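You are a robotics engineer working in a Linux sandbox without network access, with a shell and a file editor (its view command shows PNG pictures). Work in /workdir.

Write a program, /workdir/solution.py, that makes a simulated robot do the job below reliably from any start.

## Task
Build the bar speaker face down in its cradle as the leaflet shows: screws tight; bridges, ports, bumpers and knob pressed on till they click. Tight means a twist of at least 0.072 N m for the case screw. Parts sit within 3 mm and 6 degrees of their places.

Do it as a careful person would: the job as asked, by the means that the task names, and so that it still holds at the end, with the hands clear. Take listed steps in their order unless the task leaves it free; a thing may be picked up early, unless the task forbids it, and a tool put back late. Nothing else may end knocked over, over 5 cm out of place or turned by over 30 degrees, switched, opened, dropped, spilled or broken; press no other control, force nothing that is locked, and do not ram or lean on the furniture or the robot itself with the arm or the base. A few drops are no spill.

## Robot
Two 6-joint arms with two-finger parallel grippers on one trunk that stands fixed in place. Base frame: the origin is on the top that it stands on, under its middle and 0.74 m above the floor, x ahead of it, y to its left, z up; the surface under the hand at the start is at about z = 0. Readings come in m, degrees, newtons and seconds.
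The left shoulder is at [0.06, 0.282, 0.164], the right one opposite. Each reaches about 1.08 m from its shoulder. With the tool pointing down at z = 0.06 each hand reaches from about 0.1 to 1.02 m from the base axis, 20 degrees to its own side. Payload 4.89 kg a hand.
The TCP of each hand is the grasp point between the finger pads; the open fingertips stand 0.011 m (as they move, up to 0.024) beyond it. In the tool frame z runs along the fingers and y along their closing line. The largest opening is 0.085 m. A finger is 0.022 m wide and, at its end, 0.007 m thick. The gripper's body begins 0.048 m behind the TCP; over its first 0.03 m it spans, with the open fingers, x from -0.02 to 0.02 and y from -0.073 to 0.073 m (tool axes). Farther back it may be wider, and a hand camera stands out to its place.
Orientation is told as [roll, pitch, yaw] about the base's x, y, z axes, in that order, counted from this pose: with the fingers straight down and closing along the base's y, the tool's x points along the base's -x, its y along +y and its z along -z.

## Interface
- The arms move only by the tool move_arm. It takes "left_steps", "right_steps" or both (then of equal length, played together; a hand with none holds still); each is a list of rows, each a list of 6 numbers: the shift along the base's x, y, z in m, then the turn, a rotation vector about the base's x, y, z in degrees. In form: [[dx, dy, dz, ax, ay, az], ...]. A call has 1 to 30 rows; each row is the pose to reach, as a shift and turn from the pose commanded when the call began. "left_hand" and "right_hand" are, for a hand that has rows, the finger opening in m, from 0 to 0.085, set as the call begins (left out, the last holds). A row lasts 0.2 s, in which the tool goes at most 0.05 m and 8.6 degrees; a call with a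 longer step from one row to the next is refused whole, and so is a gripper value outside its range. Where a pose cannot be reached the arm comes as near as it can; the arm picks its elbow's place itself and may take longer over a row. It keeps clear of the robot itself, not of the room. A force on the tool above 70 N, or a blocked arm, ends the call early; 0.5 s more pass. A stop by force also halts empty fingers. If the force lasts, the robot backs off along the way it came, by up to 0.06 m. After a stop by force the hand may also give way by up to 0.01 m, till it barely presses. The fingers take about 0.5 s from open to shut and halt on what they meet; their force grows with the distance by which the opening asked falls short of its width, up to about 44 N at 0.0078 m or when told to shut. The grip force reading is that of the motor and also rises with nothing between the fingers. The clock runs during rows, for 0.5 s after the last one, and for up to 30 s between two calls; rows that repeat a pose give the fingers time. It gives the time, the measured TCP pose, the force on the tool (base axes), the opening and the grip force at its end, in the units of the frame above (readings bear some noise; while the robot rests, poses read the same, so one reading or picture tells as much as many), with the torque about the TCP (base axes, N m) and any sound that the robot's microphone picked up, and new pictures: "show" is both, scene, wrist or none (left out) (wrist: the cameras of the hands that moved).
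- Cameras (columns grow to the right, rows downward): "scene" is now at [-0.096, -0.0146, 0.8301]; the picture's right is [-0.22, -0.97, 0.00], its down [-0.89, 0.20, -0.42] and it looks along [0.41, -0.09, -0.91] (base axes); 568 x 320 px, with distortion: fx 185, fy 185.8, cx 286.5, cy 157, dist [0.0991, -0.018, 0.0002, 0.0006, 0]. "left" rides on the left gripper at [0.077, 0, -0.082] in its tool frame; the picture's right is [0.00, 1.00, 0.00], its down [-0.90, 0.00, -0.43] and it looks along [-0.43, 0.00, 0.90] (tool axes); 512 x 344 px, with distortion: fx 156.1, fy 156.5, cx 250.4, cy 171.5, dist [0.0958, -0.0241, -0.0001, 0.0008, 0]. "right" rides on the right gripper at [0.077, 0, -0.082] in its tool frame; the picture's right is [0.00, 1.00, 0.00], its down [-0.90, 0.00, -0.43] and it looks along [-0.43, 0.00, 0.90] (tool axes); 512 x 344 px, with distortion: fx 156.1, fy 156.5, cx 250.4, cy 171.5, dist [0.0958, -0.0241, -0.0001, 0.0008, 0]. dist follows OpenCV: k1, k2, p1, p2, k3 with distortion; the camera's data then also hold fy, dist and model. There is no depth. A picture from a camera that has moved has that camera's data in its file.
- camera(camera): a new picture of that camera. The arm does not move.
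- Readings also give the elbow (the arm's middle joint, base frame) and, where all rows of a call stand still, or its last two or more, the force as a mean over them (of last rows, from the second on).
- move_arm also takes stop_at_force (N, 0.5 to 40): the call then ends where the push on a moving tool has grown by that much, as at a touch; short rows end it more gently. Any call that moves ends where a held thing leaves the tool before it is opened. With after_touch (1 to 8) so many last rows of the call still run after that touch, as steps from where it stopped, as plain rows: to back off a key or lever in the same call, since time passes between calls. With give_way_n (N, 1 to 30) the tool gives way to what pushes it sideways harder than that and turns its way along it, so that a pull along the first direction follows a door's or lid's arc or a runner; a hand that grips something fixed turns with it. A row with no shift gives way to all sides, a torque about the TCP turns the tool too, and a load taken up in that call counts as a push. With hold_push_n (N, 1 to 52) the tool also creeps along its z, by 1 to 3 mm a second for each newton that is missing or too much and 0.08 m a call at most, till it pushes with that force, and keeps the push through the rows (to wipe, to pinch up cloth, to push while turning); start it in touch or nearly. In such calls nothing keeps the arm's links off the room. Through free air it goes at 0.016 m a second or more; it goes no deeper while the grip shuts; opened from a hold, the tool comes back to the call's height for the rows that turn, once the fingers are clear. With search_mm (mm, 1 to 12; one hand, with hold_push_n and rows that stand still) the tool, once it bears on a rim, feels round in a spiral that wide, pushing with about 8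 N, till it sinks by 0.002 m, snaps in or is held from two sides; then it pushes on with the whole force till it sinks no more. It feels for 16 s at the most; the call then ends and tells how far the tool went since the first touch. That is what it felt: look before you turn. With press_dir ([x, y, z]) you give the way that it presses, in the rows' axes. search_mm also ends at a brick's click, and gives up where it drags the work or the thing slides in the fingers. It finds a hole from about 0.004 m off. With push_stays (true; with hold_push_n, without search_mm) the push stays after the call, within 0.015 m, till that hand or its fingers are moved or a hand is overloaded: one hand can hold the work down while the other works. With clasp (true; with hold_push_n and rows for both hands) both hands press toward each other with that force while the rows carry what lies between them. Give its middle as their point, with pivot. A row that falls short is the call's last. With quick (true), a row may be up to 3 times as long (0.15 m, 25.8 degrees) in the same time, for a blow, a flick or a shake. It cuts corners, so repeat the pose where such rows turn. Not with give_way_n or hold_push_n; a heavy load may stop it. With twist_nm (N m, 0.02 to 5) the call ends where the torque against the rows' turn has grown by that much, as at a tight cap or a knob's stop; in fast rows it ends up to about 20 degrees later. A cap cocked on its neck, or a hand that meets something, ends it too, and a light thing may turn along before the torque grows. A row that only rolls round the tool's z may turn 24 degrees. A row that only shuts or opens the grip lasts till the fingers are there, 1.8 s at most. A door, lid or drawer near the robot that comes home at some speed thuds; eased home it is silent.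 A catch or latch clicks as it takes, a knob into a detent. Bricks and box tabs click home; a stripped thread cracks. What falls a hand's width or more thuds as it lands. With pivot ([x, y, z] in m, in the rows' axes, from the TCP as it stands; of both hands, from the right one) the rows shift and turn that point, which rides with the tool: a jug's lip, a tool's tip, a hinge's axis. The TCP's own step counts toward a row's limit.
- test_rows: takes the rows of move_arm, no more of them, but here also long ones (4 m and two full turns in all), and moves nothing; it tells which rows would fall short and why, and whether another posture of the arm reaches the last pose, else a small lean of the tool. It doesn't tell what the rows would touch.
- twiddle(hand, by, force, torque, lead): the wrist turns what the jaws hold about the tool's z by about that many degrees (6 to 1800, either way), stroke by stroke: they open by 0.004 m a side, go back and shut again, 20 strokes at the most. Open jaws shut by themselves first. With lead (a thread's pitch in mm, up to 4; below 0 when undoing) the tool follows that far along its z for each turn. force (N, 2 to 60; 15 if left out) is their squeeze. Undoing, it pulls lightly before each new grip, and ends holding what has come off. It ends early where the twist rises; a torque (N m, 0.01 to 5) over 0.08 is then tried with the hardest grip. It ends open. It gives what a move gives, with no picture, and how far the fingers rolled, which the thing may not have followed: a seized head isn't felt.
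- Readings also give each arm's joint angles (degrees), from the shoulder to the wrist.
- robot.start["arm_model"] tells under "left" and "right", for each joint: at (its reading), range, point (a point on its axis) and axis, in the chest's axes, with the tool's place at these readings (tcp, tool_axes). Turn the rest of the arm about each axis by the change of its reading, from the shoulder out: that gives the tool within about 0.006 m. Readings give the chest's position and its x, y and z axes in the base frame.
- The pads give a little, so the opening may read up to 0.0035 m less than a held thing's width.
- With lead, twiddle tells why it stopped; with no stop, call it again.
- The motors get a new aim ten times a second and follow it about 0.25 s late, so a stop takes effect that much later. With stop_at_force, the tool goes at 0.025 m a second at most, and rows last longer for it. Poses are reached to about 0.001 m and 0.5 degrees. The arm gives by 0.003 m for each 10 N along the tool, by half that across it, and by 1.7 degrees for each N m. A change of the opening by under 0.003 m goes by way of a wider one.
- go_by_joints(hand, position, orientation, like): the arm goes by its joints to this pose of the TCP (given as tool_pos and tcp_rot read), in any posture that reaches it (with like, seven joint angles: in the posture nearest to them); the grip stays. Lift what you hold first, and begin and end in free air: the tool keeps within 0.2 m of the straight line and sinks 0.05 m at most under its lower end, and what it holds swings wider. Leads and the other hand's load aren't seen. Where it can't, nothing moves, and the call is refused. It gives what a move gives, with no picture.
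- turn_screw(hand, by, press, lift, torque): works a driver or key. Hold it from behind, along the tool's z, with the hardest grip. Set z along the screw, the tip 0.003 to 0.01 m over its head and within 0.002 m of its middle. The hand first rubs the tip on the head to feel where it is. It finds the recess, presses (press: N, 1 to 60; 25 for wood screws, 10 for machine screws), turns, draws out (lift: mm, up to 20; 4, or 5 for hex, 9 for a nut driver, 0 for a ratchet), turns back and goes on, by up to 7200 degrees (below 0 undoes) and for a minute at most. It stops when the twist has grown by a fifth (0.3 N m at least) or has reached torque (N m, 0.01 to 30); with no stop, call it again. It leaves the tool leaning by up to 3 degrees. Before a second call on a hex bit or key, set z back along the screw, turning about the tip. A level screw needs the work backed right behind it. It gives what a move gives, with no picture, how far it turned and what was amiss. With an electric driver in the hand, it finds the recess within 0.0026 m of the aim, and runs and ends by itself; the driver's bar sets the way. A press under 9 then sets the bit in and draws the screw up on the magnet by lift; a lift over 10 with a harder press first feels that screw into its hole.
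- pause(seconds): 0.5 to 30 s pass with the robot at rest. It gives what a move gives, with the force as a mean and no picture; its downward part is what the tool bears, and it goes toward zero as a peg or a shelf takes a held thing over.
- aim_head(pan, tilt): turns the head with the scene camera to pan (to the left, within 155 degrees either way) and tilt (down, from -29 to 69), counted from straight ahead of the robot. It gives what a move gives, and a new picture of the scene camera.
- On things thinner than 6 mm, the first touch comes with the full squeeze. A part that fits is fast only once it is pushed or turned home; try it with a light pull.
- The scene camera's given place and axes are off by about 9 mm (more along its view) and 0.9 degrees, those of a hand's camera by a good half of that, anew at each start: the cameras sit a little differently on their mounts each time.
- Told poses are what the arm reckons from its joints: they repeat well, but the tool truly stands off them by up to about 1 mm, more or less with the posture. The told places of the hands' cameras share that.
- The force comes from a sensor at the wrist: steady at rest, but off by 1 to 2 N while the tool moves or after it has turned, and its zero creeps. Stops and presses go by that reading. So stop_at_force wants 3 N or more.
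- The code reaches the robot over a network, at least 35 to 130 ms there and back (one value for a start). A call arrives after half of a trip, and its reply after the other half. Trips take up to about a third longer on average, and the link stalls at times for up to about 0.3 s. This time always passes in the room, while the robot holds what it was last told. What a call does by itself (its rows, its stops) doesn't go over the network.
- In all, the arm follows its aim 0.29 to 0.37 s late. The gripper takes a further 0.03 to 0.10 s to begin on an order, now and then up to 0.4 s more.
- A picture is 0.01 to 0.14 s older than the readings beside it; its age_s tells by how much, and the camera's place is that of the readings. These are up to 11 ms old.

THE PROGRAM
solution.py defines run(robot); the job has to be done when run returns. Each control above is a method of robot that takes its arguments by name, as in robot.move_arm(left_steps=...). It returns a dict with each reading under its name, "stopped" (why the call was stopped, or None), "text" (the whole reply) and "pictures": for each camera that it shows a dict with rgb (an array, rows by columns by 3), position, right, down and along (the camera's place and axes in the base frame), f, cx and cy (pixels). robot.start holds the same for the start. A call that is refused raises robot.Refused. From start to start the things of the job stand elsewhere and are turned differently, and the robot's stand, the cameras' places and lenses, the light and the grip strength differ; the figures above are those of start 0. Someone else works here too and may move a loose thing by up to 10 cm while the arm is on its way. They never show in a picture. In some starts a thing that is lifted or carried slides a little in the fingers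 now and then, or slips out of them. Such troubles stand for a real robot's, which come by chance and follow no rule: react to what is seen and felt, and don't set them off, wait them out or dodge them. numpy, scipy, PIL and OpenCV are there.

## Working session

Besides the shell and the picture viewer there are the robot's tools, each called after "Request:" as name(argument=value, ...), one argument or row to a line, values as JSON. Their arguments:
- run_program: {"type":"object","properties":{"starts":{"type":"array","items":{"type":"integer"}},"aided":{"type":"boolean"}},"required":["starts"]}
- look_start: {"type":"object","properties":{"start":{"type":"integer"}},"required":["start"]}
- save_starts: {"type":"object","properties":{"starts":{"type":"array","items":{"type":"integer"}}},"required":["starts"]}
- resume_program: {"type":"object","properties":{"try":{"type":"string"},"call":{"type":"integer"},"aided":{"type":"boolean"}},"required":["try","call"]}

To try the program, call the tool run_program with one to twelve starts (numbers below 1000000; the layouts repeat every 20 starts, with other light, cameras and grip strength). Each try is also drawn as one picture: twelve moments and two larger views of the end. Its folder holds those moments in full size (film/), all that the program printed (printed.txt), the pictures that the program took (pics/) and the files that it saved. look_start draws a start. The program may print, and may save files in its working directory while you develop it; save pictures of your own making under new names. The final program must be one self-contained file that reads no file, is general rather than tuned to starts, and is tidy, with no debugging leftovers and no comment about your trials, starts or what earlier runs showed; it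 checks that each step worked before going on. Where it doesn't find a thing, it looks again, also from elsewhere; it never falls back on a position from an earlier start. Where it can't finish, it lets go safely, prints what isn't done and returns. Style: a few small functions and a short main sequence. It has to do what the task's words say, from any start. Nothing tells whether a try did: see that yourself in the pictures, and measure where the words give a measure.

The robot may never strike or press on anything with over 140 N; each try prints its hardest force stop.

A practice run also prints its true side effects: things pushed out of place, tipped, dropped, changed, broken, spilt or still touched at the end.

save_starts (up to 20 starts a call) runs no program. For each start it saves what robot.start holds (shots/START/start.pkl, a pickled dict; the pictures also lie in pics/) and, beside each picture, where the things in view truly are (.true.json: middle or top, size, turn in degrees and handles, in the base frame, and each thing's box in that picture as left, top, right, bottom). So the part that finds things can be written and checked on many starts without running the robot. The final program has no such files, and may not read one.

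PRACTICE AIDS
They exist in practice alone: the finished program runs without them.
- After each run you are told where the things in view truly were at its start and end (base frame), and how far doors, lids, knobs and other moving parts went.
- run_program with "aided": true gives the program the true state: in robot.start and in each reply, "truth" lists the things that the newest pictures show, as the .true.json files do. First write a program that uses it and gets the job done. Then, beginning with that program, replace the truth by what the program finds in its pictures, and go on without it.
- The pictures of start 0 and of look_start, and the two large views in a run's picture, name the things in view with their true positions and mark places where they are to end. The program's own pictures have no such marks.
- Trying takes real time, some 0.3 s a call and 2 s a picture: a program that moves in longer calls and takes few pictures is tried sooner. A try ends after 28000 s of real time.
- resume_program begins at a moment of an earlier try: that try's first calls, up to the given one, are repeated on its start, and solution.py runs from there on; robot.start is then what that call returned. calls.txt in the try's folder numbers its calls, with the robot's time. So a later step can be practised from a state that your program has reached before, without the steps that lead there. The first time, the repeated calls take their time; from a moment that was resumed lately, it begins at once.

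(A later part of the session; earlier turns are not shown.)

```bash
cd /workdir && cat src/35_find* src/37_strays*
```

```text
# ---------------------------------------------------------------- finding things

CELL_SIZE = 4.0
BENCH = np.stack(np.meshgrid(np.arange(-80, 900, CELL_SIZE), np.arange(-900, 900, CELL_SIZE), [0.0], indexing="ij"), -1)[:, :, 0]

Sighting = namedtuple("Sighting", "score kind pose")


def cell_of(pose):
    return tuple(np.clip((pose[:2, 3] - BENCH[0, 0, :2]) // CELL_SIZE, 0, np.array(BENCH.shape[:2]) - 1).astype(int))


def spot_bonus(kind, pose, views):
    """For how clearly the spots show that tell this kind, or this end of it, from another."""
    contrasts = []
    for view in views if kind.spots else ():
        spot, plain = (points[exposed(kind, pose, points, view)] for points in kind.spots)
        if len(spot) > 5 and len(plain) > 5:
            spot, plain = (sample(view.rgb, view.project(apply(pose, points))).mean(0) for points in (spot, plain))
            if GREEN in kind.colours:
                contrasts.append(2 * (spot[1] / spot.sum() - plain[1] / plain.sum()))
            else:
                contrasts.append(np.linalg.norm(3 * (spot - plain) - 2 * np.mean(spot - plain)) / np.linalg.norm(spot + plain))
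    return np.clip(0.4 * np.mean(contrasts) / kind.faint - 0.4, -0.3, 0.3) if contrasts else 0.0


def best_sighting(guesses, views, reaches=(5, 3, 1.5)):
    """Of the guessed kinds and poses, the one that fits best."""
    best = Sighting(0.0, None, None)
    for kind, pose in guesses:
        found = fit_level(kind, pose, views, reaches)
        score = found.support + spot_bonus(kind, found.pose, views)
        if found.support > 0.3 and score > best.score:
            best = Sighting(score, kind, found.pose)
    return best


def area_and_middle(pixels):
    moments = cv2.moments(cv2.convexHull(np.float32(pixels)))
    return moments["m00"], np.array([moments["m10"], moments["m01"]]) / max(moments["m00"], 1e-6)


def blobs(view):
    """The pixels of each patch that stands free on the mat."""
    wood = cv2.dilate(cv2.erode(np.uint8(view.colours == WOOD), np.ones((13, 13))), np.ones((17, 17))) > 0
    mask = cv2.morphologyEx(np.uint8((view.colours != MAT) & ~wood), cv2.MORPH_CLOSE, np.ones((3, 3)))
    count, labels, sizes, _ = cv2.connectedComponentsWithStats(cv2.morphologyEx(mask, cv2.MORPH_OPEN, np.ones((3, 3))))
    for label in range(1, count):
        if 25 < sizes[label, cv2.CC_STAT_AREA] < 9000:
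            blob = labels == label
            around = view.colours[(cv2.dilate(np.uint8(blob), np.ones((5, 5))) > 0) & ~blob]
            if np.mean(around == MAT) > 0.6:
                yield np.argwhere(blob)[:, ::-1]


def guesses_for(blob, view):
    """The kinds and poses that would give a patch of this colour and size."""
    area, middle = area_and_middle(blob)
    _, size, yaw = cv2.minAreaRect(np.float32(view.on_level(blob, 4)[:, :2]))
    yaw += 90 * (size[1] > size[0])
    place = view.on_level(middle, 8)[0]
    for kind in SMALL_PARTS:
        if np.isin(view.colours[blob[:, 1], blob[:, 0]], kind.colours).mean() > (0.15 if kind is BOARD else 0.35):
            for turn in range(0, 360, 30) if kind.period == 360 else [0]:
                pose = frame(*place[:2], yaw=yaw + turn)
                expected, expected_middle = area_and_middle(view.project(apply(pose, skeleton(kind.body[:3]))))
                if (0.3 if kind is BOARD else 0.5) < area / expected < 1.7:
                    yield kind, frame(*place - view.on_level(expected_middle, 8)[0]) @ pose


def distinct(sightings, sure_score):
    """The best of the sightings at each place."""
    things = []
    for score, kind, pose in sorted(sightings, key=lambda s: -s.score):
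        if all(apart(t.pose, pose) > 16 and gap_to([t], apply(pose, (0, 0, 1))) > 3 for t in things):
            things.append(Thing(kind, pose, score > sure_score))
    return things


def find_small_parts(views, others):
    sightings = []
    for view in views:
        for blob in blobs(view):
            score, kind, pose = best_sighting(guesses_for(blob, view), [view])
            if score > 0.35 and gap_to(others, apply(pose, (0, 0, 1))) > 3:
                sightings.append(best_sighting([(kind, pose)], nearest_views(views, pose, 3), (3, 1.5)))
    return distinct([s for s in sightings if s.score > 0.4], 0.7)


def screw_evidence(place, view, others):
    """How much less green than the mat around it the head of a screw at this place looks."""
    head = np.r_[place, 19]
    around = dots([ring(*head, 22)])
    around = around[unit(around - head)[:, :2] @ unit(view.eye[:2] - place) < 0.8]
    around = around[view.sees(around) & ~covered(others, around, view.eye, behind=True)]
    if len(around) < 14 or np.linalg.norm(head - view.eye) > 420 or covered(others, head[None], view.eye, behind=True)[0]:
        return None
    green = view.tones[0]
    return np.percentile(view.under(green, around), 10) - view.under(green, dots([ring(*head, 3)])).min()


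def find_screws(views, others):
    """The standing screws, the clearest first."""
    sightings = []
    for view in views:
        green = cv2.GaussianBlur(view.tones[0], (0, 0), 1)
        dip = cv2.morphologyEx(green, cv2.MORPH_CLOSE, np.ones((15, 15))) - green
        on_mat = cv2.blur(np.float32(view.colours == MAT), (21, 21)) > 0.5
        for pixel in np.argwhere((dip > 0.025) & (green == cv2.erode(green, np.ones((5, 5)))) & on_mat & view.clear):
            place = view.on_level(pixel[::-1], 19)[0, :2]
            near = [t for t in others if gap_to([t], np.r_[place, 10]) < 80]
            if (screw_evidence(place, view, near) or 0) > 0.02:
                evidence = [e for e in (screw_evidence(place, v, near) for v in views) if e is not None]
                if np.median(evidence) > 0.015:
                    sightings.append(Sighting(np.sum(evidence) / (len(evidence) + 1), SCREW, frame(*place)))
    return distinct(sightings, 0.025)


def chart(views, colours, z=0.0):
    """For each cell of the bench, how many views show one of these colours there, and how many show the cell."""
    seen = np.array([view.under(view.colours, BENCH + (0, 0, z)) for view in views])
    return np.isin(seen, colours).sum(0), (seen != HIDDEN).sum(0)


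def find_rectangles(share, length, width, count=3):
    """Where a rectangle best covers the high cells of a chart, with low cells around it."""
    reach = int(length / 2 / CELL_SIZE) + 8
    offsets = np.moveaxis(np.mgrid[-reach:reach + 1, -reach:reach + 1, :1], 0, -1)[:, :, 0] * CELL_SIZE
    yaws, scores = range(-90, 90, 4), []
    for yaw in yaws:
        outside = distance([Solid(0, 0, -99, 99, length, width)], apply(frame(yaw=-yaw), offsets))
        inner, rim = outside < 0, abs(outside - 6) < 6
        scores.append(cv2.filter2D(np.float32(share), -1, inner / inner.sum() - 0.7 * rim / rim.sum(),
                                   borderType=cv2.BORDER_CONSTANT))
    best, turn = np.max(scores, 0), np.argmax(scores, 0)
    for _ in range(count):
        cell = np.unravel_index(np.argmax(best), best.shape)
        yield frame(*BENCH[cell], yaw=yaws[turn[cell]])
        best[np.linalg.norm(BENCH - BENCH[cell], axis=-1) < 100] = -9


def find_cradle(views):
    wood, seen = chart(views, [WOOD], 11)
    return next(find_rectangles((2 * wood - seen) / np.maximum(seen, 1), 379, 124))


def half_sightings(kind, views, free, z, tilts):
    """How well the front housing or the rear shell fits the long grey patches at this height."""
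    grey, seen = chart(views, [DARK, GREY], z + 14)
    for place in find_rectangles(np.where(free, (2 * grey - seen) / np.maximum(seen, 1), -1), 340, 45 if 90 in tilts else 90):
        near, ends = nearest_views(views, place), [place, turned(place, 180)]
        if not tilts:
            yield best_sighting([(kind, pose) for pose in ends], near, (9, 6, 3, 1.5))
        for pose, roll, shift in itertools.product(ends, tilts, range(-70, 71, 35) if 90 in tilts else [0]):
            start = pose @ frame(shift, 0, z + 12, roll) @ frame(z=-12)
            found = fit(kind, lambda v: start @ frame(*v), [12, 12, 12, 12, 6, 6], near, (16, 12, 9, 6, 3, 1.5))
            yield Sighting(found.support + spot_bonus(kind, found.pose, near) - 0.1, kind, found.pose)


def find_halves(views, kinds, free):
    """Flat on the mat, propped on something or standing on one side."""
    for kind in kinds:
        best = Sighting(0.0, None, None)
        for z, tilts in [(0, ()), *((z, (0, -25, 25)) for z in (15, 35, 55)), (33, (90, -90))]:
            if best.score < 0.95:
                best = max(best, *half_sightings(kind, views, free, z, tilts), key=lambda s: s.score)
        log("half", kind.name, float(best.score), *([] if best.kind is None else [best.pose[:3, 3], angles(best.pose)]))
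        if best.score > 0.8:
            yield Thing(kind, best.pose)


def find_leaflet(views, on_mat):
    """By its foot, a grey strip in every view."""
    grey, seen = chart(views, [GREY])
    feet = find_rectangles(np.where(on_mat, (2 * grey - seen) / np.maximum(seen, 1), 0), 420, 193, 1)
    poses = [turned(pose, 180 * (pose[0, 1] < 0)) @ frame(y=shift) for pose in feet for shift in (-30, -15, 0, 15)]
    best = best_sighting([(LEAFLET, pose) for pose in poses], views, (9, 6, 3, 1.5))
    return Thing(LEAFLET, best.pose) if best.kind else None


def nearest_views(views, pose, count=5):
    views = [view for view in views if view.sees(pose[:3, 3])]
    return sorted(views, key=lambda view: np.linalg.norm(view.eye - pose[:3, 3]))[:count]


# ---------------------------------------------------------------- finding a part that has gone astray

def votes_for(kind, view, known):
    """For each pixel 1 on a new patch that may be of this kind, 0 on a known thing of its colour, else -2."""
    alike, light = view.colours == kind.colours[0], view.tones[2]
    new = alike.copy()
    for thing in known:
        filled = view.filled_by([grown(s, 2) for s in thing.kind.body], thing.pose) & view.clear
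        if thing.kind in HALVES and kind.colours[0] == GREY and filled.any():
            filled &= light < 1.2 * np.percentile(light[filled], 85)
        elif thing.kind is CRADLE:
            filled = view.filled_by([grown(s, 2) for s in CRADLE_TABS], thing.pose)
        if kind.colours[0] in (GREY, *thing.kind.colours):
            new &= ~filled
    _, labels, sizes, _ = cv2.connectedComponentsWithStats(np.uint8(binary_opening(new, np.ones((2, 2)))))
    lengths = np.hypot(sizes[:, cv2.CC_STAT_WIDTH], sizes[:, cv2.CC_STAT_HEIGHT]) * view.eye[2] / view.focus[0]
    return np.select([~alike, labels == 0, lengths[labels] < 2 * kind.size + 50], [-2, 0, 1], -2)


def odd_places(kind, views, known, cells, count):
    """Points over these cells of the bench where the views agree on something new that has the colour of this kind."""
    if len(views) < 2:
        return
    points = np.concatenate([BENCH[cells] + (0, 0, z) for z in range(3, 76, 3)])
    votes = np.array([view.under(votes_for(kind, view, known), points) for view in views])
    points, votes = points[np.sum(votes > 0, 0) > 1], votes[:, np.sum(votes > 0, 0) > 1]
    weight = np.sum(votes * [view.sees(points) & ~covered(known, points, view.eye) for view in views], 0)
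    left = (weight > 0) & (gap_to(known, points) > 1)
    for _ in range(count):
        points, weight = points[left], weight[left]
        if not len(points):
            return
        groups = cKDTree(points).query_ball_point(points[::len(points) // 500 + 1], 0.6 * kind.size)
        group = max(groups, key=lambda group: weight[group].sum())
        place = np.average(points[group], 0, weight[group])
        yield place
        left = np.linalg.norm((points - place)[:, :2], axis=1) > max(16, 0.7 * kind.size)


def overlap(kind, pose, view, votes):
    """How well a part at this pose matches the new patch of its colour, from 0 to 1."""
    inside, around = (view.filled_by([grown(s, by) for s in kind.body], pose) & view.clear for by in (0, 9))
    return 2 * np.sum(votes[inside] > 0) / (inside.sum() - 0.7 * np.sum(votes[inside] == 0) + np.sum(votes[around] > 0) + 1)


def edge_evidence(view, votes, points, tangents):
    """For each tangent and each point, how clearly the view shows an edge that runs so through it."""
    pixels, *moved = (view.project(points + shift) @ (1, 1j) for shift in np.eye(4, 3, -1) / 10)
    along = np.tensordot(np.complex64(tangents), np.complex64(moved - pixels), 1) ** 2
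    grain = view.under(view.grain * (1 + cv2.dilate(np.uint8(votes > 0), np.ones((7, 7)))), points)
    return -(grain * along.conj()).real / (abs(along) + 1e-4)


def propped_poses(place, kind, views, votes, near, play=12):
    """Of all attitudes and of small shifts from this place, those that lay a part best on the edges in the views."""
    middle = kind.points.mean(0)
    edges = wireframe(kind.body)[::len(kind.points) // 100 + 1] - (*middle, 0, 0, 0)
    radius = np.linalg.norm(edges[:, :3], axis=1).max()
    step = max(0.9, radius / 17)
    reach = int(radius / step) + 1
    grid = place + step * np.moveaxis(np.indices([2 * (reach + play) + 1] * 3) - reach - play, 0, -1)
    tangents = np.array([turn[:3, 2] for turn in tippings(20, 90)])
    evidence = sum(edge_evidence(*pair, grid, tangents) for pair in zip(views, votes))
    evidence[:, np.minimum(gap_to(near, grid), grid[..., 2]) < -step] = -len(views)
    windows, found = sliding_window_view(evidence, [2 * play + 1] * 3, (1, 2, 3)), []
    steepest = max(lie.tilt for lie in kind.toppled) + 20
    for tipping, spin in itertools.product(tippings(12, steepest), range(0, kind.period or 1, 12)):
        turn = tipping @ frame(yaw=UPRIGHT.spin + spin)
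        cells = np.round(apply(turn, edges[:, :3]) / step).astype(int) + reach
        scores = windows[(abs(apply(turn, edges[:, 3:]) @ tangents.T).argmax(1), *cells.T)].sum(0)
        shift = step * (np.array(np.unravel_index(scores.argmax(), scores.shape)) - play)
        found.append(Sighting(scores.max(), kind, frame(*place + shift) @ turn @ frame(*-middle)))
    for _ in range(10):
        pose = max(found, key=lambda s: s.score).pose
        yield pose
        found = [s for s in found if s.pose[:3, 2] @ pose[:3, 2] < 0.94 or apart(s.pose, pose) > 7]


def edge_match(kind, pose, views, near):
    """How well the views show the edges of a part at this pose, from 0 for chance to 1."""
    matches = []
    for view in views:
        points, outward = seen_edges(kind, pose, view, near)
        _, normal = view.across(apply(pose, points), outward @ pose[:3, :3].T)
        matches += list((view.under(view.grain, apply(pose, points)) * (normal @ (1, -1j)) ** 2).real)
    return sum(matches) / (len(matches) + 15)


def rim_bonus(pose, views):
    """A mesh disc shows the dark inside of its far rim only if it lies the right way up."""
    face, valleys = pose @ frame(z=6, roll=180) if tilt(pose) > 90 else pose, []
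    for view in views:
        x, y, _ = apply(inverse(face), view.eye)
        arcs = apply(face @ frame(yaw=np.degrees(np.arctan2(y, x))), [ring(0, 0, 6, size)[19:30, :3] for size in range(36, 56)])
        if view.sees(arcs).all():
            light = sample(view.rgb, view.project(arcs)).mean((1, 2))
            valleys.append(max(1 - light[k] / min(light[:k].mean(), light[k:].max()) for k in range(10, 17)))
    log("rim", np.array(valleys))
    return np.clip(2 * np.mean(valleys or 0.1) - 0.14, -0.15, 0.15) * np.sign(pose[2, 2])


def sighting(kind, pose, views, votes, near):
    """Scores a pose by colour, by edges, by what tells top from bottom, and by whether a part can rest so."""
    score = np.mean([overlap(kind, pose, *pair) for pair in zip(views, votes)]) * 0.6 + edge_match(kind, pose, views, near) * 1.4
    score += rim_bonus(pose, views) if kind is MESH else spot_bonus(kind, pose, views) * (0.5 + (tilt(pose) > 150))
    points = apply(pose, kind.points)
    gaps = np.minimum(gap_to([t for t in near if t.kind is not LEAFLET], points), points[:, 2])
    return Sighting(score - 2 * np.mean(gaps < -2) - 0.2 * (gaps.min() > 4) - kind.proof, kind, pose)


def sightings_at(place, kind, views, known):
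    """How well a part fits here in each way that it may lie, on the mat or on something else; above 0 it is there."""
    near = [t for t in known if gap_to([t], place) < kind.size + 30]
    votes = [votes_for(kind, view, known) for view in views]
    middle = kind.points.mean(0)
    for lie in (UPRIGHT, *kind.toppled):
        for yaw in range(0, 360 if lie.tilt % 180 else kind.period or 1, 30):
            pose = kind.resting((0, 0, 0), yaw, lie)
            shift = frame(*(place - apply(pose, middle))[:2])
            found = fit(kind, lambda v: shift @ frame(v[0], v[1], yaw=v[2]) @ pose, [6, 6, 20], views, (8, 5, 3, 2), near)
            yield sighting(kind, found.pose, views, votes, near)
    for pose in propped_poses(place, kind, views, votes, near):
        found = fit(kind, lambda v: pose @ frame(*middle + v[:3], *v[3:]) @ frame(*-middle), [3, 3, 3, 6, 6, 6], views, (5, 3, 2), near)
        yield Sighting(sighting(kind, found.pose, views, votes, near).score - 0.1, kind, found.pose)
```

```bash
cd /workdir && cat src/40_arm* src/50_bench*
```

```text
# ---------------------------------------------------------------- arms
# The hand's frame has its origin at the TCP, z up the fingers, y along their closing line and the camera at -x.

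TRAVEL = 125.0          # height of the TCP at which hand and load clear all but the leaflet
HIGH = 330.0            # at which they clear that too
LOW = 100.0             # and down to which an empty hand may go
CAMERA = frame(-77, 0, 82, 154.5, 0, 90)
WRIST = np.array([0.0, 0.0, 242.0])
SHOULDER_OFFSET = 134.0
NEAREST, FARTHEST = 258.0, 880.0    # of the wrist from the arm's own axis
TWIST_LIMIT = 165.0
DOWN = [0, 0, -1]


def hand_solids(gap):
    return gripper_solids(gap) + [Solid(-65, 0, 66, 115, 70, 46), Solid(0, 0, 78, 140, 106), Solid(0, 0, 140, 200, 106)]


@cache
def hand_points(gap):
    points = skeleton(hand_solids(gap))
    return np.vstack([points[points[:, 2] < 20], points[points[:, 2] > 20][::3]])


def is_under_collar(hand):
    return tilt(hand) > 40 and distance(COLLARS, hand[:3, 3]) < 45


def above(hand, height):
    """Straight up from a pose of the hand, or from under a collar back along the fingers."""
    return hand @ frame(z=1.5 * height) if is_under_collar(hand) else raised(hand, height)


class Arm:
    """One arm with its gripper and camera; both arms share one dict of the newest readings."""

    def __init__(self, robot, side, readings):
        self.robot, self.side, self.readings = robot, side, readings
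        self.sign = 1 if side == "left" else -1
        self.axis = np.array([60.0, self.sign * 420.0])
        self.hub, self.parked = frame(*self.around(350, 0), 200), frame(*self.around(450, 100), 300, yaw=self.sign * 100)
        self.parked_limbs = self.limbs(self.parked)[:5]
        self.mount, self.offset = CAMERA, np.zeros(3)
        self.clicks = self.knocks = 0

    def read(self, name):
        return np.array(self.readings[f"{self.side}_{name}"], float)

    @property
    def pose(self):
        return frame(*self.read("tool_pos") * 1000 + self.offset, *self.read("tcp_rot"))

    @property
    def gap(self):
        return float(self.read("finger_gap")) * 1000

    def around(self, radius, bearing):
        """A place seen from the arm's own axis; the bearing counts from straight ahead outward."""
        return self.axis + radius * np.array([np.cos(np.radians(bearing)), self.sign * np.sin(np.radians(bearing))])

    def span(self, pose):
        return apply(pose, WRIST)[:2] - self.axis

    def heading(self, pose):
        x, y = self.span(pose)
        return np.degrees(np.arctan2(y, x) + self.sign * np.arcsin(min(1, SHOULDER_OFFSET / np.hypot(x, y))))

    def twist(self, pose):
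        """About how far the last joint is turned at this pose."""
        return wrap(angles(pose)[2] - self.heading(pose))

    def in_range(self, pose):
        return NEAREST <= np.linalg.norm(self.span(pose)) <= FARTHEST and abs(self.twist(pose)) < TWIST_LIMIT - 10

    def limbs(self, pose):
        """Balls (x, y, z, radius) along each link of the arm, from its foot to its wrist."""
        foot = frame(*self.axis, yaw=self.heading(pose)) @ np.diag([1, -self.sign, 1, 1])
        hand = inverse(foot) @ pose
        wrist = apply(hand, WRIST)
        x, _, z = wrist - 100 * unit(np.cross((0, 1, 0), hand[:3, 2]))
        reach = np.hypot(x, z - 164)
        rise = np.arctan2(z - 164, x) + np.arccos(min(1, (425 ** 2 + reach ** 2 - 392 ** 2) / (2 * 425 * reach)))
        elbow = [(425 * np.cos(rise), y, 164 + 425 * np.sin(rise)) for y in (138, 7)]
        joints = apply(foot, [(0, 0, 0), (0, 0, 164), (0, 155, 164), *elbow, (x, 0, z), (x, SHOULDER_OFFSET, z), wrist])
        joints = np.c_[joints, (76, 86, 76, 55, 50, 48, 45, 45)]
        return np.linspace(joints[:-1], joints[1:], 9, axis=1)

    def rows(self, poses):
        now = self.pose
        turns = Rotation.from_matrix([p[:3, :3] @ now[:3, :3].T for p in poses]).as_rotvec(degrees=True)
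        for before, turn in zip(turns, turns[1:]):
            if np.linalg.norm(turn - before) > 180:
                turn -= 360 * unit(turn)
        return np.c_[[(p[:3, 3] - now[:3, 3]) / 1000 for p in poses], turns].tolist()

    def play(self, poses, gap=None, **options):
        """One call of move_arm through these poses."""
        if gap is not None:
            options[f"{self.side}_hand"] = float(np.clip(gap, 0, 85)) / 1000
        try:
            reply = self.robot.move_arm(**{f"{self.side}_steps": self.rows(poses)}, **options)
        except self.robot.Refused as refusal:
            raise Trouble(f"a move was refused: {refusal}") from refusal
        self.readings.update(reply)
        self.clicks += len(re.findall("snap|click", "".join(re.findall("heard:.*", reply["text"]))))
        return reply

    def way(self, start, end, step=44.0):
        """Poses from start to end that keep off the arm's own axis and within the last joint's range."""
        a, b = (np.r_[p[:3, 3], angles(p)[:2], self.heading(p) + self.twist(p)] for p in (start, end))
        nearest = min(NEAREST + 15, *(np.linalg.norm(self.span(p)) for p in (start, end)))
        turn = np.hypot(np.linalg.norm(b[3:5] - a[3:5]), abs(b[5] - a[5]) + abs(b[3] - a[3]))
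        count = int(max(np.linalg.norm(b[:3] - a[:3]) / step, turn / 8.0)) + 1
        while True:
            poses = [frame(*values) for values in np.linspace(a, b, count + 1)]
            for pose in poses:
                span = self.span(pose)
                pose[:2, 3] += unit(span) * max(0, nearest - np.linalg.norm(span))
            if np.linalg.norm(np.diff([p[:3, 3] for p in poses], axis=0), axis=1).max() < 48:
                return poses[1:]
            count += 1

    def can_follow(self, route, then):
        route = [pose for pose in route[:-1] if apart(pose, self.pose) > 1] + route[-1:]
        stride = len(route) // (30 - len(then)) + 1
        tests = (self.rows(route[-1 - first::-stride][::-1] + list(then)) for first in range(stride))
        return all("fall short" not in self.robot.test_rows(**{f"{self.side}_steps": rows})["text"] for rows in tests)

    def follow(self, poses, gap=None, rest=0):
        poses = poses + poses[-1:] * rest
        for first in range(0, len(poses), 29):
            reply = self.play(poses[max(0, first - 1):first + 29], gap)
            self.knocks += bool(reply["stopped"]) and "left the tool" not in reply["stopped"]
            if reply["stopped"] or "out of reach" in reply["text"]:
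                raise Trouble(f"the {self.side} arm stopped: {reply['stopped'] or 'out of reach'}")

    def move(self, pose, gap=None, step=44.0, rest=0):
        self.follow(self.way(self.pose, pose, step), gap, rest)

    def feel_down(self, pose, slowly, step=2.0):
        """Goes down to the pose or until it meets something, the last stretch slowly; tells how far above it ended."""
        for goal, length, force in ((above(pose, slowly), 4.5, 6), (pose, step, 4)):
            if goal is pose or self.pose[2, 3] > goal[2, 3] + 2:
                self.play(self.way(self.pose, goal, length)[:30], stop_at_force=force)
        return self.pose[2, 3] - pose[2, 3]

    def grip(self, gap):
        self.play([self.pose] * 2, gap)

    def press(self, force, **options):
        """Pushes down where the hand stands."""
        self.play([self.pose] * 4, hold_push_n=force, press_dir=DOWN, **options)

    def look(self):
        picture = self.robot.camera(camera=self.side)["pictures"][self.side]
        return View(picture, self.mount, self.pose, self.gap)


def camera_at(x, y, z, yaw, pitch=0.0):
    """The hand's pose that puts its camera at this place."""
    return frame(x, y, z, 0, pitch, yaw) @ frame(*-CAMERA[:3, 3])


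# ---------------------------------------------------------------- the bench

class Bench:
    """What is known of the bench and of the things on it."""

    def __init__(self):
        self.built, self.loose, self.tall = [], [], []
        self.homes = {}         # where the front housing and the rear shell first lay
        self.wall = np.inf
        self.on_mat = None
        self.bare = np.zeros(BENCH.shape[:2], bool)

    def find_bounds(self, views):
        """The mat, the wall behind it and the leaflet on it."""
        bare, seen = chart(views, [MAT])
        mat = BENCH[cv2.morphologyEx(np.uint8(2 * bare > seen), cv2.MORPH_OPEN, np.ones((7, 7))) > 0]
        on_mat = np.all((BENCH >= mat.min(0)) & (BENCH <= mat.max(0)), -1)
        leaflet = find_leaflet(views, on_mat)
        if not leaflet:
            raise Trouble("the leaflet was not found")
        self.tall, self.wall = [leaflet], mat[:, 0].max()
        self.on_mat = on_mat & (gap_to(self.tall, BENCH + (0, 0, 1)) > 0) & (distance(STAND, BENCH + (0, 0, 1)) > 10)

    @property
    def known(self):
        return self.tall + self.built + [t for t in self.loose if t.sure]

    def take_in(self, views, sure=False):
        """Notes the loose parts that the views show."""
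        self.bare |= chart(views, [MAT])[0] > 0
        wanted = [kind for kind in HALVES if all(t.kind is not kind for t in self.built + self.loose)]
        free = self.on_mat & (gap_to([t for t in self.loose if t.kind is SHELL], BENCH + (0, 0, 1)) > 10)
        for half in find_halves(views, wanted, free):
            self.loose.append(half)
            self.homes.setdefault(half.kind, half.pose)
        large = self.tall + self.built + [t for t in self.loose if t.kind in HALVES]
        self.note(find_small_parts(views, large), sure)
        self.note(find_screws(views, large + [t for t in self.loose if t.kind in SMALL_PARTS]), sure)

    def note(self, found, sure):
        for new in found:
            old = [t for t in self.loose if apart(t.pose, new.pose) < 16]
            if self.on_mat[cell_of(new.pose)] and not any(t.sure and (t.kind is new.kind or tilt(t.pose) > 1) for t in old):
                self.loose = [t for t in self.loose if t not in old] + [Thing(new.kind, new.pose, sure and new.sure)]

    def leads(self, kind, views, centre, radius):
        """Places in this circle where a part of this kind may have got to."""
        glimpsed = [t.middle for t in self.loose if t.kind is kind and not t.sure and np.linalg.norm(t.middle - centre) < radius]
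        cells = self.on_mat & (self.bare | (gap_to(self.built + self.loose, BENCH + (0, 0, 1)) < 16))
        odd = odd_places(kind, views, self.known, cells & (np.linalg.norm(BENCH - centre, axis=-1) < radius), 5)
        places = glimpsed + [place for place in odd if all(np.linalg.norm(place - other) > 20 for other in glimpsed)]
        return sorted(places, key=lambda place: np.linalg.norm(place - centre))

    def identify(self, kind, place, views):
        """Notes how a new part lies, if close views of the place show one; tells whether it is of this kind."""
        cells, known = np.linalg.norm((BENCH - place)[..., :2], axis=-1) < kind.size / 2 + 20, self.known
        kinds = {kind, *(t.kind for t in self.loose if not t.sure and t.kind is not SCREW and gap_to([t], place) < 8)}
        self.loose = [t for t in self.loose if t.sure or t.kind is not kind or np.linalg.norm(t.middle - place) > 1]
        if not views:
            return False
        spots = [place, *odd_places(kind, views, known, cells, 1)]
        best = max((s for spot, guess in itertools.product(spots, kinds) for s in sightings_at(spot, guess, views, known)),
                   key=lambda s: s.score)
        thing = Thing(best.kind, best.pose)
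        log("identify", kind.name, "" if best.kind is kind else "AS " + best.kind.name, place.round(), len(views), "score %.2f" % best.score, thing.middle.round(1), "tilt %.0f" % tilt(best.pose))
        if best.score < 0 or gap_to(known, thing.middle) < 0:
            return False
        self.loose = [thing] + [t for t in self.loose if t.sure or gap_to([thing], t.middle) > 14]
        return best.kind is kind

    def obstacles(self, pose):
        """Points on all that stands near this place, known or not."""
        things = self.built + self.loose
        unknown = BENCH[self.on_mat & ~self.bare & (np.linalg.norm(BENCH - pose[:3, 3], axis=-1) < 140)]
        unknown = unknown[gap_to(things, unknown + (0, 0, 1)) > 16]
        points = np.vstack([apply(t.pose, t.kind.points) for t in things] + [unknown + (0, 0, z) for z in (10, 30)])
        return points[np.linalg.norm(points - pose[:3, 3], axis=1) < 200]

    def room(self, points):
        """How far each of the points is from the wall and the leaflet."""
        return np.minimum(self.wall - points[:, 0], gap_to(self.tall, points))

    def free_places(self, near):
        """Places with bare mat all around, the roomy and near ones first."""
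        free = self.on_mat & self.bare & (gap_to(self.loose + self.built[:1], BENCH + (0, 0, 1)) > 0)
        room = cv2.distanceTransform(np.uint8(free), cv2.DIST_L2, 5)[::6, ::6] * CELL_SIZE
        places, room = BENCH[::6, ::6][room > 40], room[room > 40]
        return places[np.argsort(np.linalg.norm(places - near, axis=1) - 8 * np.minimum(room, 65))]
```

```bash
cd /workdir && cat src/60_worker* src/70_handling*
```

```text
# ---------------------------------------------------------------- getting about

ROOM, LEAST_ROOM = 12.0, 4.0
HOVER = 45.0
MOTOR_CAPS = 1.55       # how far they stand out of the wrist, in radii of its links
CLUTTER = 65.0          # about how high the things on the mat get

# Where the camera goes to look over the bench: distance and bearing from the arm's axis, height and pitch.
FIRST_SURVEY = [(300, -85, 260, 20), (290, -38, 260, 20), (290, 10, 260, 20), (290, 58, 260, 20),
                (400, 25, 280, 0), (370, -5, 280, -5), (410, -32, 280, 0)]
CLOSER_SURVEY = [(400, -75, 220, 5), (220, -105, 220, 30), (220, -60, 220, 30), (220, -15, 220, 30), (220, 35, 220, 30),
                 (340, 40, 220, 10), (470, 15, 230, 5), (540, 0, 240, 5), (540, -16, 240, 5), (560, -30, 240, 5),
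                 (400, -15, 220, 10), (480, -50, 230, 5)]

# The height of the TCP and the pitches of the hand, the best first, for looking at one place.
WIDELY, CLOSELY = (145, (25, 0, -25, 45)), (LOW, (-25, 0, 25, 45))


@dataclass
class Load:
    kind: Kind
    pose: np.ndarray        # in the hand's frame
    width: float
    origin: np.ndarray      # where it was picked up
    rest: Lie               # how it can be set down


class Worker:
    """The robot at the bench: one arm works while the other is parked."""

    def __init__(self, robot):
        readings = dict(robot.start)
        self.arms = [Arm(robot, side, readings) for side in ("right", "left")]
        self.arm = None
        self.load = None
        self.misses = []        # poses of the hand at which a grip has failed
        self.bench = Bench()

    def room(self, arm, pose, load=None):
        """How far the hand, its wrist and its load keep off the wall, the leaflet and the rest of the robot."""
        limbs, other = arm.limbs(pose), self.arms[arm is self.arms[0]]
        wrist = np.vstack([limbs[4, 4:], *limbs[5:]])
        points = np.vstack([hand_points(round(load.width)), apply(load.pose, load.kind.points[::3])]) if load else hand_points(85)
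        bulk = np.vstack([wrist, balls(apply(pose, points))])
        fixed = np.minimum(self.bench.room(bulk[:, :3]) - MOTOR_CAPS * bulk[:, 3], distance(STAND + COLLARS, bulk[:, :3]) - bulk[:, 3])
        return min(fixed.min(), np.min(wrist[:, 2] - wrist[:, 3]) - CLUTTER,
                   gap_between(bulk, np.vstack([*limbs[:3], *other.parked_limbs])))

    def room_over(self, arm, pose, load=None):
        """The least room at this pose and on the way up from it; none if it is out of the arm's range."""
        if not arm.in_range(pose):
            return 0.0
        way_up = pose, above(pose, 20), above(pose, HOVER), at_height(above(pose, HOVER), TRAVEL)
        return min(self.room(arm, p, load) for p in way_up)

    def routes(self, arm, start, goal, load):
        """The ways with room to the goal: straight, along a lane in front of the leaflet, or high over everything."""
        out = above(start, HOVER) if is_under_collar(start) else start
        room = min(ROOM, *(self.room(arm, at_height(p, max(p[2, 3], LOW)), load) - 2 for p in (out, goal)))
        ways = [(TRAVEL, [])]
        for cradle, ahead in itertools.product(self.bench.built[:1], (0, 40, 80)):
            x, y = cradle.pose[:2, 3] + (ahead, 0)
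            turn = [(x, y, start), (x, y, goal)]
            ways += [(TRAVEL, turn), (TRAVEL, [(x + 40, start[1, 3], start)] + turn)]
        ways += [(HIGH, []), (HIGH, [(*arm.hub[:2, 3], pose) for pose in (start, goal)])]
        for height, places in ways + [(LOW, [])] * (load is None):
            up, over = (at_height(pose, max(pose[2, 3], height)) for pose in (out, goal))
            stops = [start, out, up, *(frame(x, y, height, yaw=angles(pose)[2]) for x, y, pose in places), over, goal]
            route = [pose for a, b in zip(stops, stops[1:]) if a is not b for pose in arm.way(a, b)]
            if all(pose[2, 3] < min(height, TRAVEL) - 1 or self.room(arm, pose, load) > room for pose in route):
                yield route

    def travel(self, goal, gap=None, then=()):
        """Goes to the goal if it and the poses after it can be reached; tells whether it did."""
        arm = self.arm
        if arm.in_range(goal) and self.room(arm, goal, self.load) > LEAST_ROOM:
            for route in self.routes(arm, arm.pose, goal, self.load):
                if arm.can_follow(route, then):
                    arm.follow(route, gap, rest=1)
                    return True
        return False

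    def use(self, arm):
        if arm is not self.arm:
            if self.arm:
                if not self.travel(self.arm.hub):
                    raise Trouble(f"the {self.arm.side} arm finds no way back")
                self.arm.move(self.arm.parked)
            self.arm = arm
            if arm:
                arm.move(arm.hub)

    def look_from(self, poses):
        return [self.arm.look() for pose in poses if self.room(self.arm, pose) > ROOM and self.travel(pose, 85)]

    def survey(self, stations):
        arm = self.arm
        return self.look_from(camera_at(*arm.around(radius, bearing), z, arm.sign * bearing, pitch)
                              for radius, bearing, z, pitch in stations)

    def calibrate(self):
        """Finds the cradle, and how the camera really sits on the hand by looking at the cradle from all sides."""
        arm = self.arm
        views = self.look_from([camera_at(280, 0, 330, 0, 15)])
        cradle = find_cradle(views)
        x, y = cradle[:2, 3]
        ahead = self.look_from([camera_at(x - 10, y, 250, 0, -20)])
        near = x, y + arm.sign * 127
        heading = arm.heading(frame(*near))
        yaws = heading + np.clip(np.sort(wrap(np.arange(45, 360, 90) - heading)), -150, 150)
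        views += self.look_from([frame(x, y - arm.sign * 100, TRAVEL, yaw=-arm.sign * 90)] + [frame(*near, 150, yaw=a) for a in yaws])
        for yaw in yaws[::-1]:
            arm.move(frame(*near, 75, yaw=yaw), rest=1)
            views.append(arm.look())

        def place(values):
            arm.mount = CAMERA @ frame(*values[:6])
            for view in views + ahead:
                view.pose = view.hand @ arm.mount
            return cradle @ frame(*values[6:8], yaw=values[8])

        found = fit(CRADLE, place, [6, 6, 6, 0.6, 0.6, 0.6, 10, 10, 2], views, (16, 12, 8, 5, 3, 1.5, 1.5))
        log("calibrated", arm.side, found.values, found.support)
        if found.support < 0.6:
            raise Trouble("the cradle was not found")
        self.bench.built = self.bench.built or [Thing(CRADLE, turned(found.pose, 180 * (found.pose[0, 1] < 0)))]
        arm.offset = (self.bench.built[0].pose - found.pose)[:3, 3]
        return views[:1] + ahead

    def get_ready(self):
        for arm in self.arms:
            for pose in (at_height(arm.pose, HIGH), at_height(arm.hub, HIGH), arm.parked):
                arm.move(pose)
        views = []
        for arm in self.arms:
            self.use(arm)
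            views += self.calibrate() + self.survey(FIRST_SURVEY)
        self.bench.find_bounds(views)
        self.bench.take_in(views, sure=True)

    def stations(self, arm, place, height, pitches):
        """Poses of the hand from which its camera sees the place, one for each side that has room."""
        for bearing in range(0, 360, 45):
            for pitch, twist in itertools.product(pitches, (0, 45, -45, 90, -90, 135, -135)):
                pose = frame(0, 0, height, 0, pitch, arm.heading(frame(*place)) + twist)
                x, y, z = (pose @ CAMERA)[:3, 3] - place
                pose = frame(*apply(frame(-x, -y, yaw=bearing), (z / 2, 0, 0))) @ pose
                right, down, depth = apply(inverse(pose @ CAMERA), place)
                if abs(right) < 0.8 * depth and -0.7 * depth < down < 0.05 * depth and self.room_over(arm, pose) > ROOM:
                    yield pose
                    break

    def views_of(self, place, way):
        choices = [(arm, list(self.stations(arm, place, *way))) for arm in self.arms]
        arm, poses = max(choices, key=lambda choice: min(len(choice[1]), 5) + 1.5 * (choice[0] is self.arm))
        self.use(arm)
        return self.look_from(poses[::1 + len(poses) // 6])

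    def look_for(self, kind, views, centre, radius):
        """Takes in the views and looks closely at what may be a new part of this kind; tells whether there is one."""
        before = len(self.bench.known)
        if views:
            self.bench.take_in(views)
        if kind in HALVES:
            return len(self.bench.known) > before
        leads = self.bench.leads(kind, views, centre, radius)
        return any(self.bench.identify(kind, place, self.views_of(place, CLOSELY)) for place in leads)

    def look_around(self, kind, *places):
        """Looks for a part that has gone, around one place after the other."""
        return any(self.look_for(kind, self.views_of(place, WIDELY), place, 220) for place in np.multiply(places, (1, 1, 0)))

    def find(self, kind):
        """A loose part of this kind; looks over the bench again if none is known."""
        arms = sorted(self.arms, key=lambda arm: arm is not self.arm)
        surveys = [([], self.arm), *itertools.product((CLOSER_SURVEY, FIRST_SURVEY), arms)]
        while not (things := [t for t in self.bench.loose if t.kind is kind and t.sure]):
            if not surveys:
                raise Trouble(f"no {kind.name} was found")
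            stations, arm = surveys.pop(0)
            log("survey for", kind.name, arm.side, len(stations))
            self.use(arm)
            self.look_for(kind, self.survey(stations), self.arm.pose[:3, 3], np.inf)
        return things[0]


# ---------------------------------------------------------------- picking up and setting down

RELEASE = 4.0                   # how much wider than a part the fingers open to let it go
FULL_LEAN = 60                  # of a hand that grips a toppled part to right it

# How the hand comes, in the part's frame, and its load once it has shut: fingers that come askew turn the part.
Hold = namedtuple("Hold", "cost arm opening reach load final")


def hand_on(grip, lean):
    """The hand's pose in the part's frame; a leaning hand grips with the lower corners of its pads."""
    corner = np.sign(lean)
    return frame(grip.x, grip.y, grip.tip, yaw=grip.yaw) @ frame(2 * corner, pitch=lean) @ frame(-11 * corner, 0, fingertip(grip.width))


def crowding(worker, arm, pose, load, obstacles):
    """A cost for coming close to other things, to the robot itself, to the ends of the arm's range and to a miss."""
    room, gap = worker.room_over(arm, pose, load), load.width if load else 85
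    if room < LEAST_ROOM:
        return np.inf
    clearance = distance(hand_solids(gap), apply(inverse(pose), obstacles)).min(initial=99)
    grounded = apply(pose, hand_points(round(gap)))[:, 2].min() < -0.2
    strain = abs(arm.twist(pose)) / 90 + np.linalg.norm(arm.span(pose)) / 150
    misses = sum(apart(pose, miss) < 20 and pose[:3, 1] @ miss[:3, 1] > 0.9 for miss in worker.misses)
    return 2 * max(0, 5 - clearance) + 50 * (clearance < 1 or grounded) + max(0, 25 - room) ** 2 / 40 + strain + 25 * misses


def toppled_grips(kind, lie):
    """Grips on a part that lies so, each with a lean and the tilt to which it rights the part."""
    pose = kind.resting((0, 0, 0), 0, lie)
    across, z = np.ptp(apply(pose, kind.points)[:, 1]), apply(pose, kind.waist)[2]
    tip, height = max(0.6, z - 12), 23 if kind in HALVES else kind.points[:, 2].max()
    if across > 85:
        x = apply(pose, (0, 0, height / 2))[0]
        return [(Grip(x, 0, 2 * z - 0.75 * height, yaw, height), 0, lie.tilt / 2) for yaw in (90, -90)]
    righting = Grip((z - tip) / np.tan(np.radians(FULL_LEAN)) - 4.5, 0, tip, 0, across)
    lifting = [Grip(x, 0, tip, yaw, across, 45 + abs(x)) for yaw in (0, 180) for x in (0, -6, 6)]
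    lifting += [Grip(0, 0, tip, yaw, height, 45) for yaw in (90, 270) if lie == ON_SIDE]
    return [(righting, FULL_LEAN, max(0, lie.tilt - kind.roll)), *itertools.product(lifting, kind.leans, [lie.tilt])]


def hands_on(thing):
    """Each grip and lean, with the hand's pose in the part's frame and how the part can be set down."""
    kind = thing.kind
    if is_toppled(thing.pose):
        lie = max(kind.toppled, key=lambda lie: kind.resting((0, 0, 0), 0, lie)[2, :3] @ thing.pose[2, :3])
        for grip, lean, rest in toppled_grips(kind, lie):
            yield grip, lean, inverse(kind.resting((0, 0, 0), 0, lie)) @ hand_on(grip, lean), Lie(rest, lie.spin)
    else:
        for grip, lean in itertools.product(kind.grips, kind.leans):
            yield grip, lean, hand_on(grip, lean), UPRIGHT


def holds_for(worker, thing, targets):
    """The ways to grip a part, wherever it lies; from a final one it can be set on one of the targets."""
    kind, toppled = thing.kind, is_toppled(thing.pose)
    turns = [0] if toppled and tilt(thing.pose) < 150 else range(0, 360, kind.period or 15)
    skews = [0, 15, -15, 30, -30] if kind.period == 180 and not toppled else [0]
    for arm, (grip, lean, hand, rest) in itertools.product(worker.arms, hands_on(thing)):
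        load = Load(kind, inverse(hand), grip.width, thing.pose, rest)
        final = (grip.final and not rest.tilt and (lean == 0 or kind is SCREW)
                 and any(worker.room_over(arm, target @ hand, load) > ROOM for target in targets))
        for turn, skew in itertools.product(turns, skews):
            opening = (grip.width + 22 * abs(np.sin(np.radians(skew)))) / np.cos(np.radians(skew)) + kind.spare
            if opening < 90:
                cost = grip.cost + (abs(lean) + abs(skew)) / 5 + 20 * (skew != 0 or not final) + 2 * (arm is not worker.arm)
                reach = frame(yaw=turn) @ frame(grip.x, yaw=skew) @ frame(-grip.x) @ hand
                yield Hold(cost, arm, min(85, opening), reach, load, final and skew == 0)


def best_first(worker, thing, holds):
    """The holds for which there is room, by their own cost and that of their crowding."""
    obstacles, weighed = worker.bench.obstacles(thing.pose), []
    for hold in sorted(holds, key=lambda h: h.cost):
        while weighed and weighed[0].cost < hold.cost:
            yield weighed.pop(0)
        coming = replace(hold.load, pose=inverse(hold.reach), width=hold.opening)
        cost = hold.cost + crowding(worker, hold.arm, thing.pose @ hold.reach, coming, obstacles)
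        if cost < np.inf:
            weighed = sorted(weighed + [hold._replace(cost=cost)], key=lambda h: h.cost)
    yield from weighed


def over(thing, hand):
    """Where the hand starts to go down on a part."""
    return thing.pose @ raised(hand, HOVER) if 3 < tilt(thing.pose) < 55 else above(thing.pose @ hand, HOVER)


def approach(worker, thing, targets):
    """Brings a hand over the part; gives the hold that it is set for."""
    for hold in best_first(worker, thing, holds_for(worker, thing, targets)):
        pose, load = thing.pose @ hold.reach, hold.load
        onward = (route for target in targets for route in worker.routes(hold.arm, pose, target @ inverse(load.pose), load))
        if thing.kind not in HALVES or load.rest.tilt or any(onward):
            worker.use(hold.arm)
            then = [over(thing, hold.reach), pose, at_height(above(pose, HOVER), TRAVEL)]
            if any(worker.travel(at_height(pose @ frame(z=back), TRAVEL), load.width + 50, then) for back in (70, 0)):
                log("hold", thing.kind.name, thing.pose[:2, 3].round(), hold.arm.side, "cost %.1f" % hold.cost, angles(pose)[1:].round(), hold.final)
                return hold
    worker.bench.loose.sort(key=lambda t: t is thing)
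    raise Trouble(f"the {thing.kind.name} is out of reach")


def look_again(worker, thing, support):
    """Notes the exact place of a part; if it has gone, looks around for it."""
    view = worker.arm.look()
    worker.bench.bare |= chart([view], [MAT])[0] > 0
    found = fit_level(thing.kind, thing.pose, [view])
    log("seen", thing.kind.name, found.values, "sup %.2f" % found.support)
    if found.support < support or apart(found.pose, thing.pose) > 7:
        lose_track(worker, thing)
    thing.pose = found.pose


def lose_track(worker, thing):
    worker.bench.loose.remove(thing)
    worker.look_around(thing.kind, thing.middle)
    raise Trouble(f"the {thing.kind.name} is not where it was")


def is_holding(arm, width):
    return max(0.75 * width - 1, width - 4.5) < arm.gap < width + 1.5 and arm.read("grasp_force") > 3


def pick_up(worker, thing, targets):
    """Grips a part; tells whether it can go to one of the targets in this hold."""
    _, arm, opening, reach, load, final = approach(worker, thing, targets)
    look_again(worker, thing, 0.3)
    arm.move(over(thing, reach), rest=1)
    look_again(worker, thing, 0.4)
    arm.grip(opening)
    is_down = arm.feel_down(thing.pose @ reach, 5) < 2.5
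    if is_down:
        arm.grip(load.width - thing.kind.squeeze)
    log("gripped" if is_down else "MET SOMETHING", arm.gap, arm.read("grasp_force"))
    if not is_down or not is_holding(arm, load.width):
        arm.grip(opening)
        log("MISSED")
        worker.misses.append(arm.pose)
        lose_track(worker, thing)
    x, _, z = (inverse(arm.pose) @ thing.pose @ reach)[:3, 3]
    worker.load = replace(load, pose=frame(x, 0, z) @ load.pose)
    worker.bench.loose.remove(thing)
    worker.bench.bare |= gap_to([thing], BENCH + (0, 0, 1)) < 16
    log("in hand", in_hand(worker.load, arm.look()))
    return final


def in_hand(load, view):
    pads = frame(z=5 - fingertip(load.width))
    found = fit(load.kind, lambda v: view.hand @ pads @ frame(v[0], v[1], v[2], 0, v[3], v[4]) @ inverse(pads) @ load.pose, [2, 1, 2, 4, 1], [view])
    return found.values.round(1), round(found.support, 2)


def carry(worker, targets):
    """Brings the load over the handiest of the targets; gives that one, or None if there is no way."""
    hand, obstacles = inverse(worker.load.pose), worker.bench.obstacles(targets[0])
    released = replace(worker.load, width=worker.load.width + RELEASE)
    costs = [crowding(worker, worker.arm, target @ hand, released, obstacles) for target in targets]
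    for cost, target in sorted(zip(costs, targets), key=lambda pair: pair[0]):
        if cost < np.inf and worker.travel(raised(target @ hand, HOVER), then=[target @ hand]):
            return target
    return None


def let_go(worker):
    arm, load = worker.arm, worker.load
    pose = arm.pose @ load.pose
    arm.grip(load.width + RELEASE)
    worker.load = None
    arm.move(arm.pose @ frame(z=HOVER), step=20)
    return pose


def free_targets(worker):
    """For one free place after the other, the poses there that suit the load; a long part goes back where it lay."""
    arm, load, bench = worker.arm, worker.load, worker.bench
    if load.kind in HALVES:
        home = bench.homes[load.kind]
        yield [load.kind.resting(home[:3, 3], angles(home)[2] + yaw, load.rest) for yaw in (90, -90)]
        return
    for place in bench.free_places(np.r_[arm.around(400, -30), 0]):
        if np.linalg.norm(place[:2] - arm.axis) > NEAREST + 40 and place[0] < bench.built[0].pose[0, 3] + 140:
            yaws = range(0, 360, 30)
            if load.rest.tilt:
                hand, obstacles = hand_on(Grip(0, 0, 1, 0, 0), FULL_LEAN), bench.obstacles(frame(*place))
                yaws = [yaw for yaw in yaws if crowding(worker, arm, frame(*place, yaw=yaw) @ hand, None, obstacles) < 8]
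            if yaws:
                yield [load.kind.resting(place, yaw, load.rest) for yaw in yaws]


def set_aside(worker):
    """Sets the load on a free place where it is easy to grip."""
    arm, load = worker.arm, worker.load
    for targets in free_targets(worker):
        target = carry(worker, targets)
        if target is not None:
            arm.feel_down(raised(target @ inverse(load.pose), -4), 10)
            pose = frame(*(let_go(worker) - target)[:2, 3]) @ target
            log("set aside", target[:2, 3], load.rest)
            if is_toppled(load.origin):
                worker.look_around(load.kind, apply(pose, load.kind.waist))
            else:
                worker.bench.loose.insert(0, Thing(load.kind, pose))
            return
    raise Trouble(f"there is no free place for the {load.kind.name}")


def recover(worker):
    """Frees the hand after a trouble, and looks for a part that has slipped out of it."""
    arm, load = worker.arm, worker.load
    if load and not is_holding(arm, load.width):
        log("LOST", load.kind.name, load.origin[:2, 3], arm.pose[:3, 3], arm.gap)
        arm.grip(load.width)
        worker.load = None
        here, back = arm.pose[:3, 3], (load.origin - arm.pose)[:3, 3]
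        worker.look_around(load.kind, here + 60 * unit(back), here + 0.8 * back)
    elif load:
        set_aside(worker)
```

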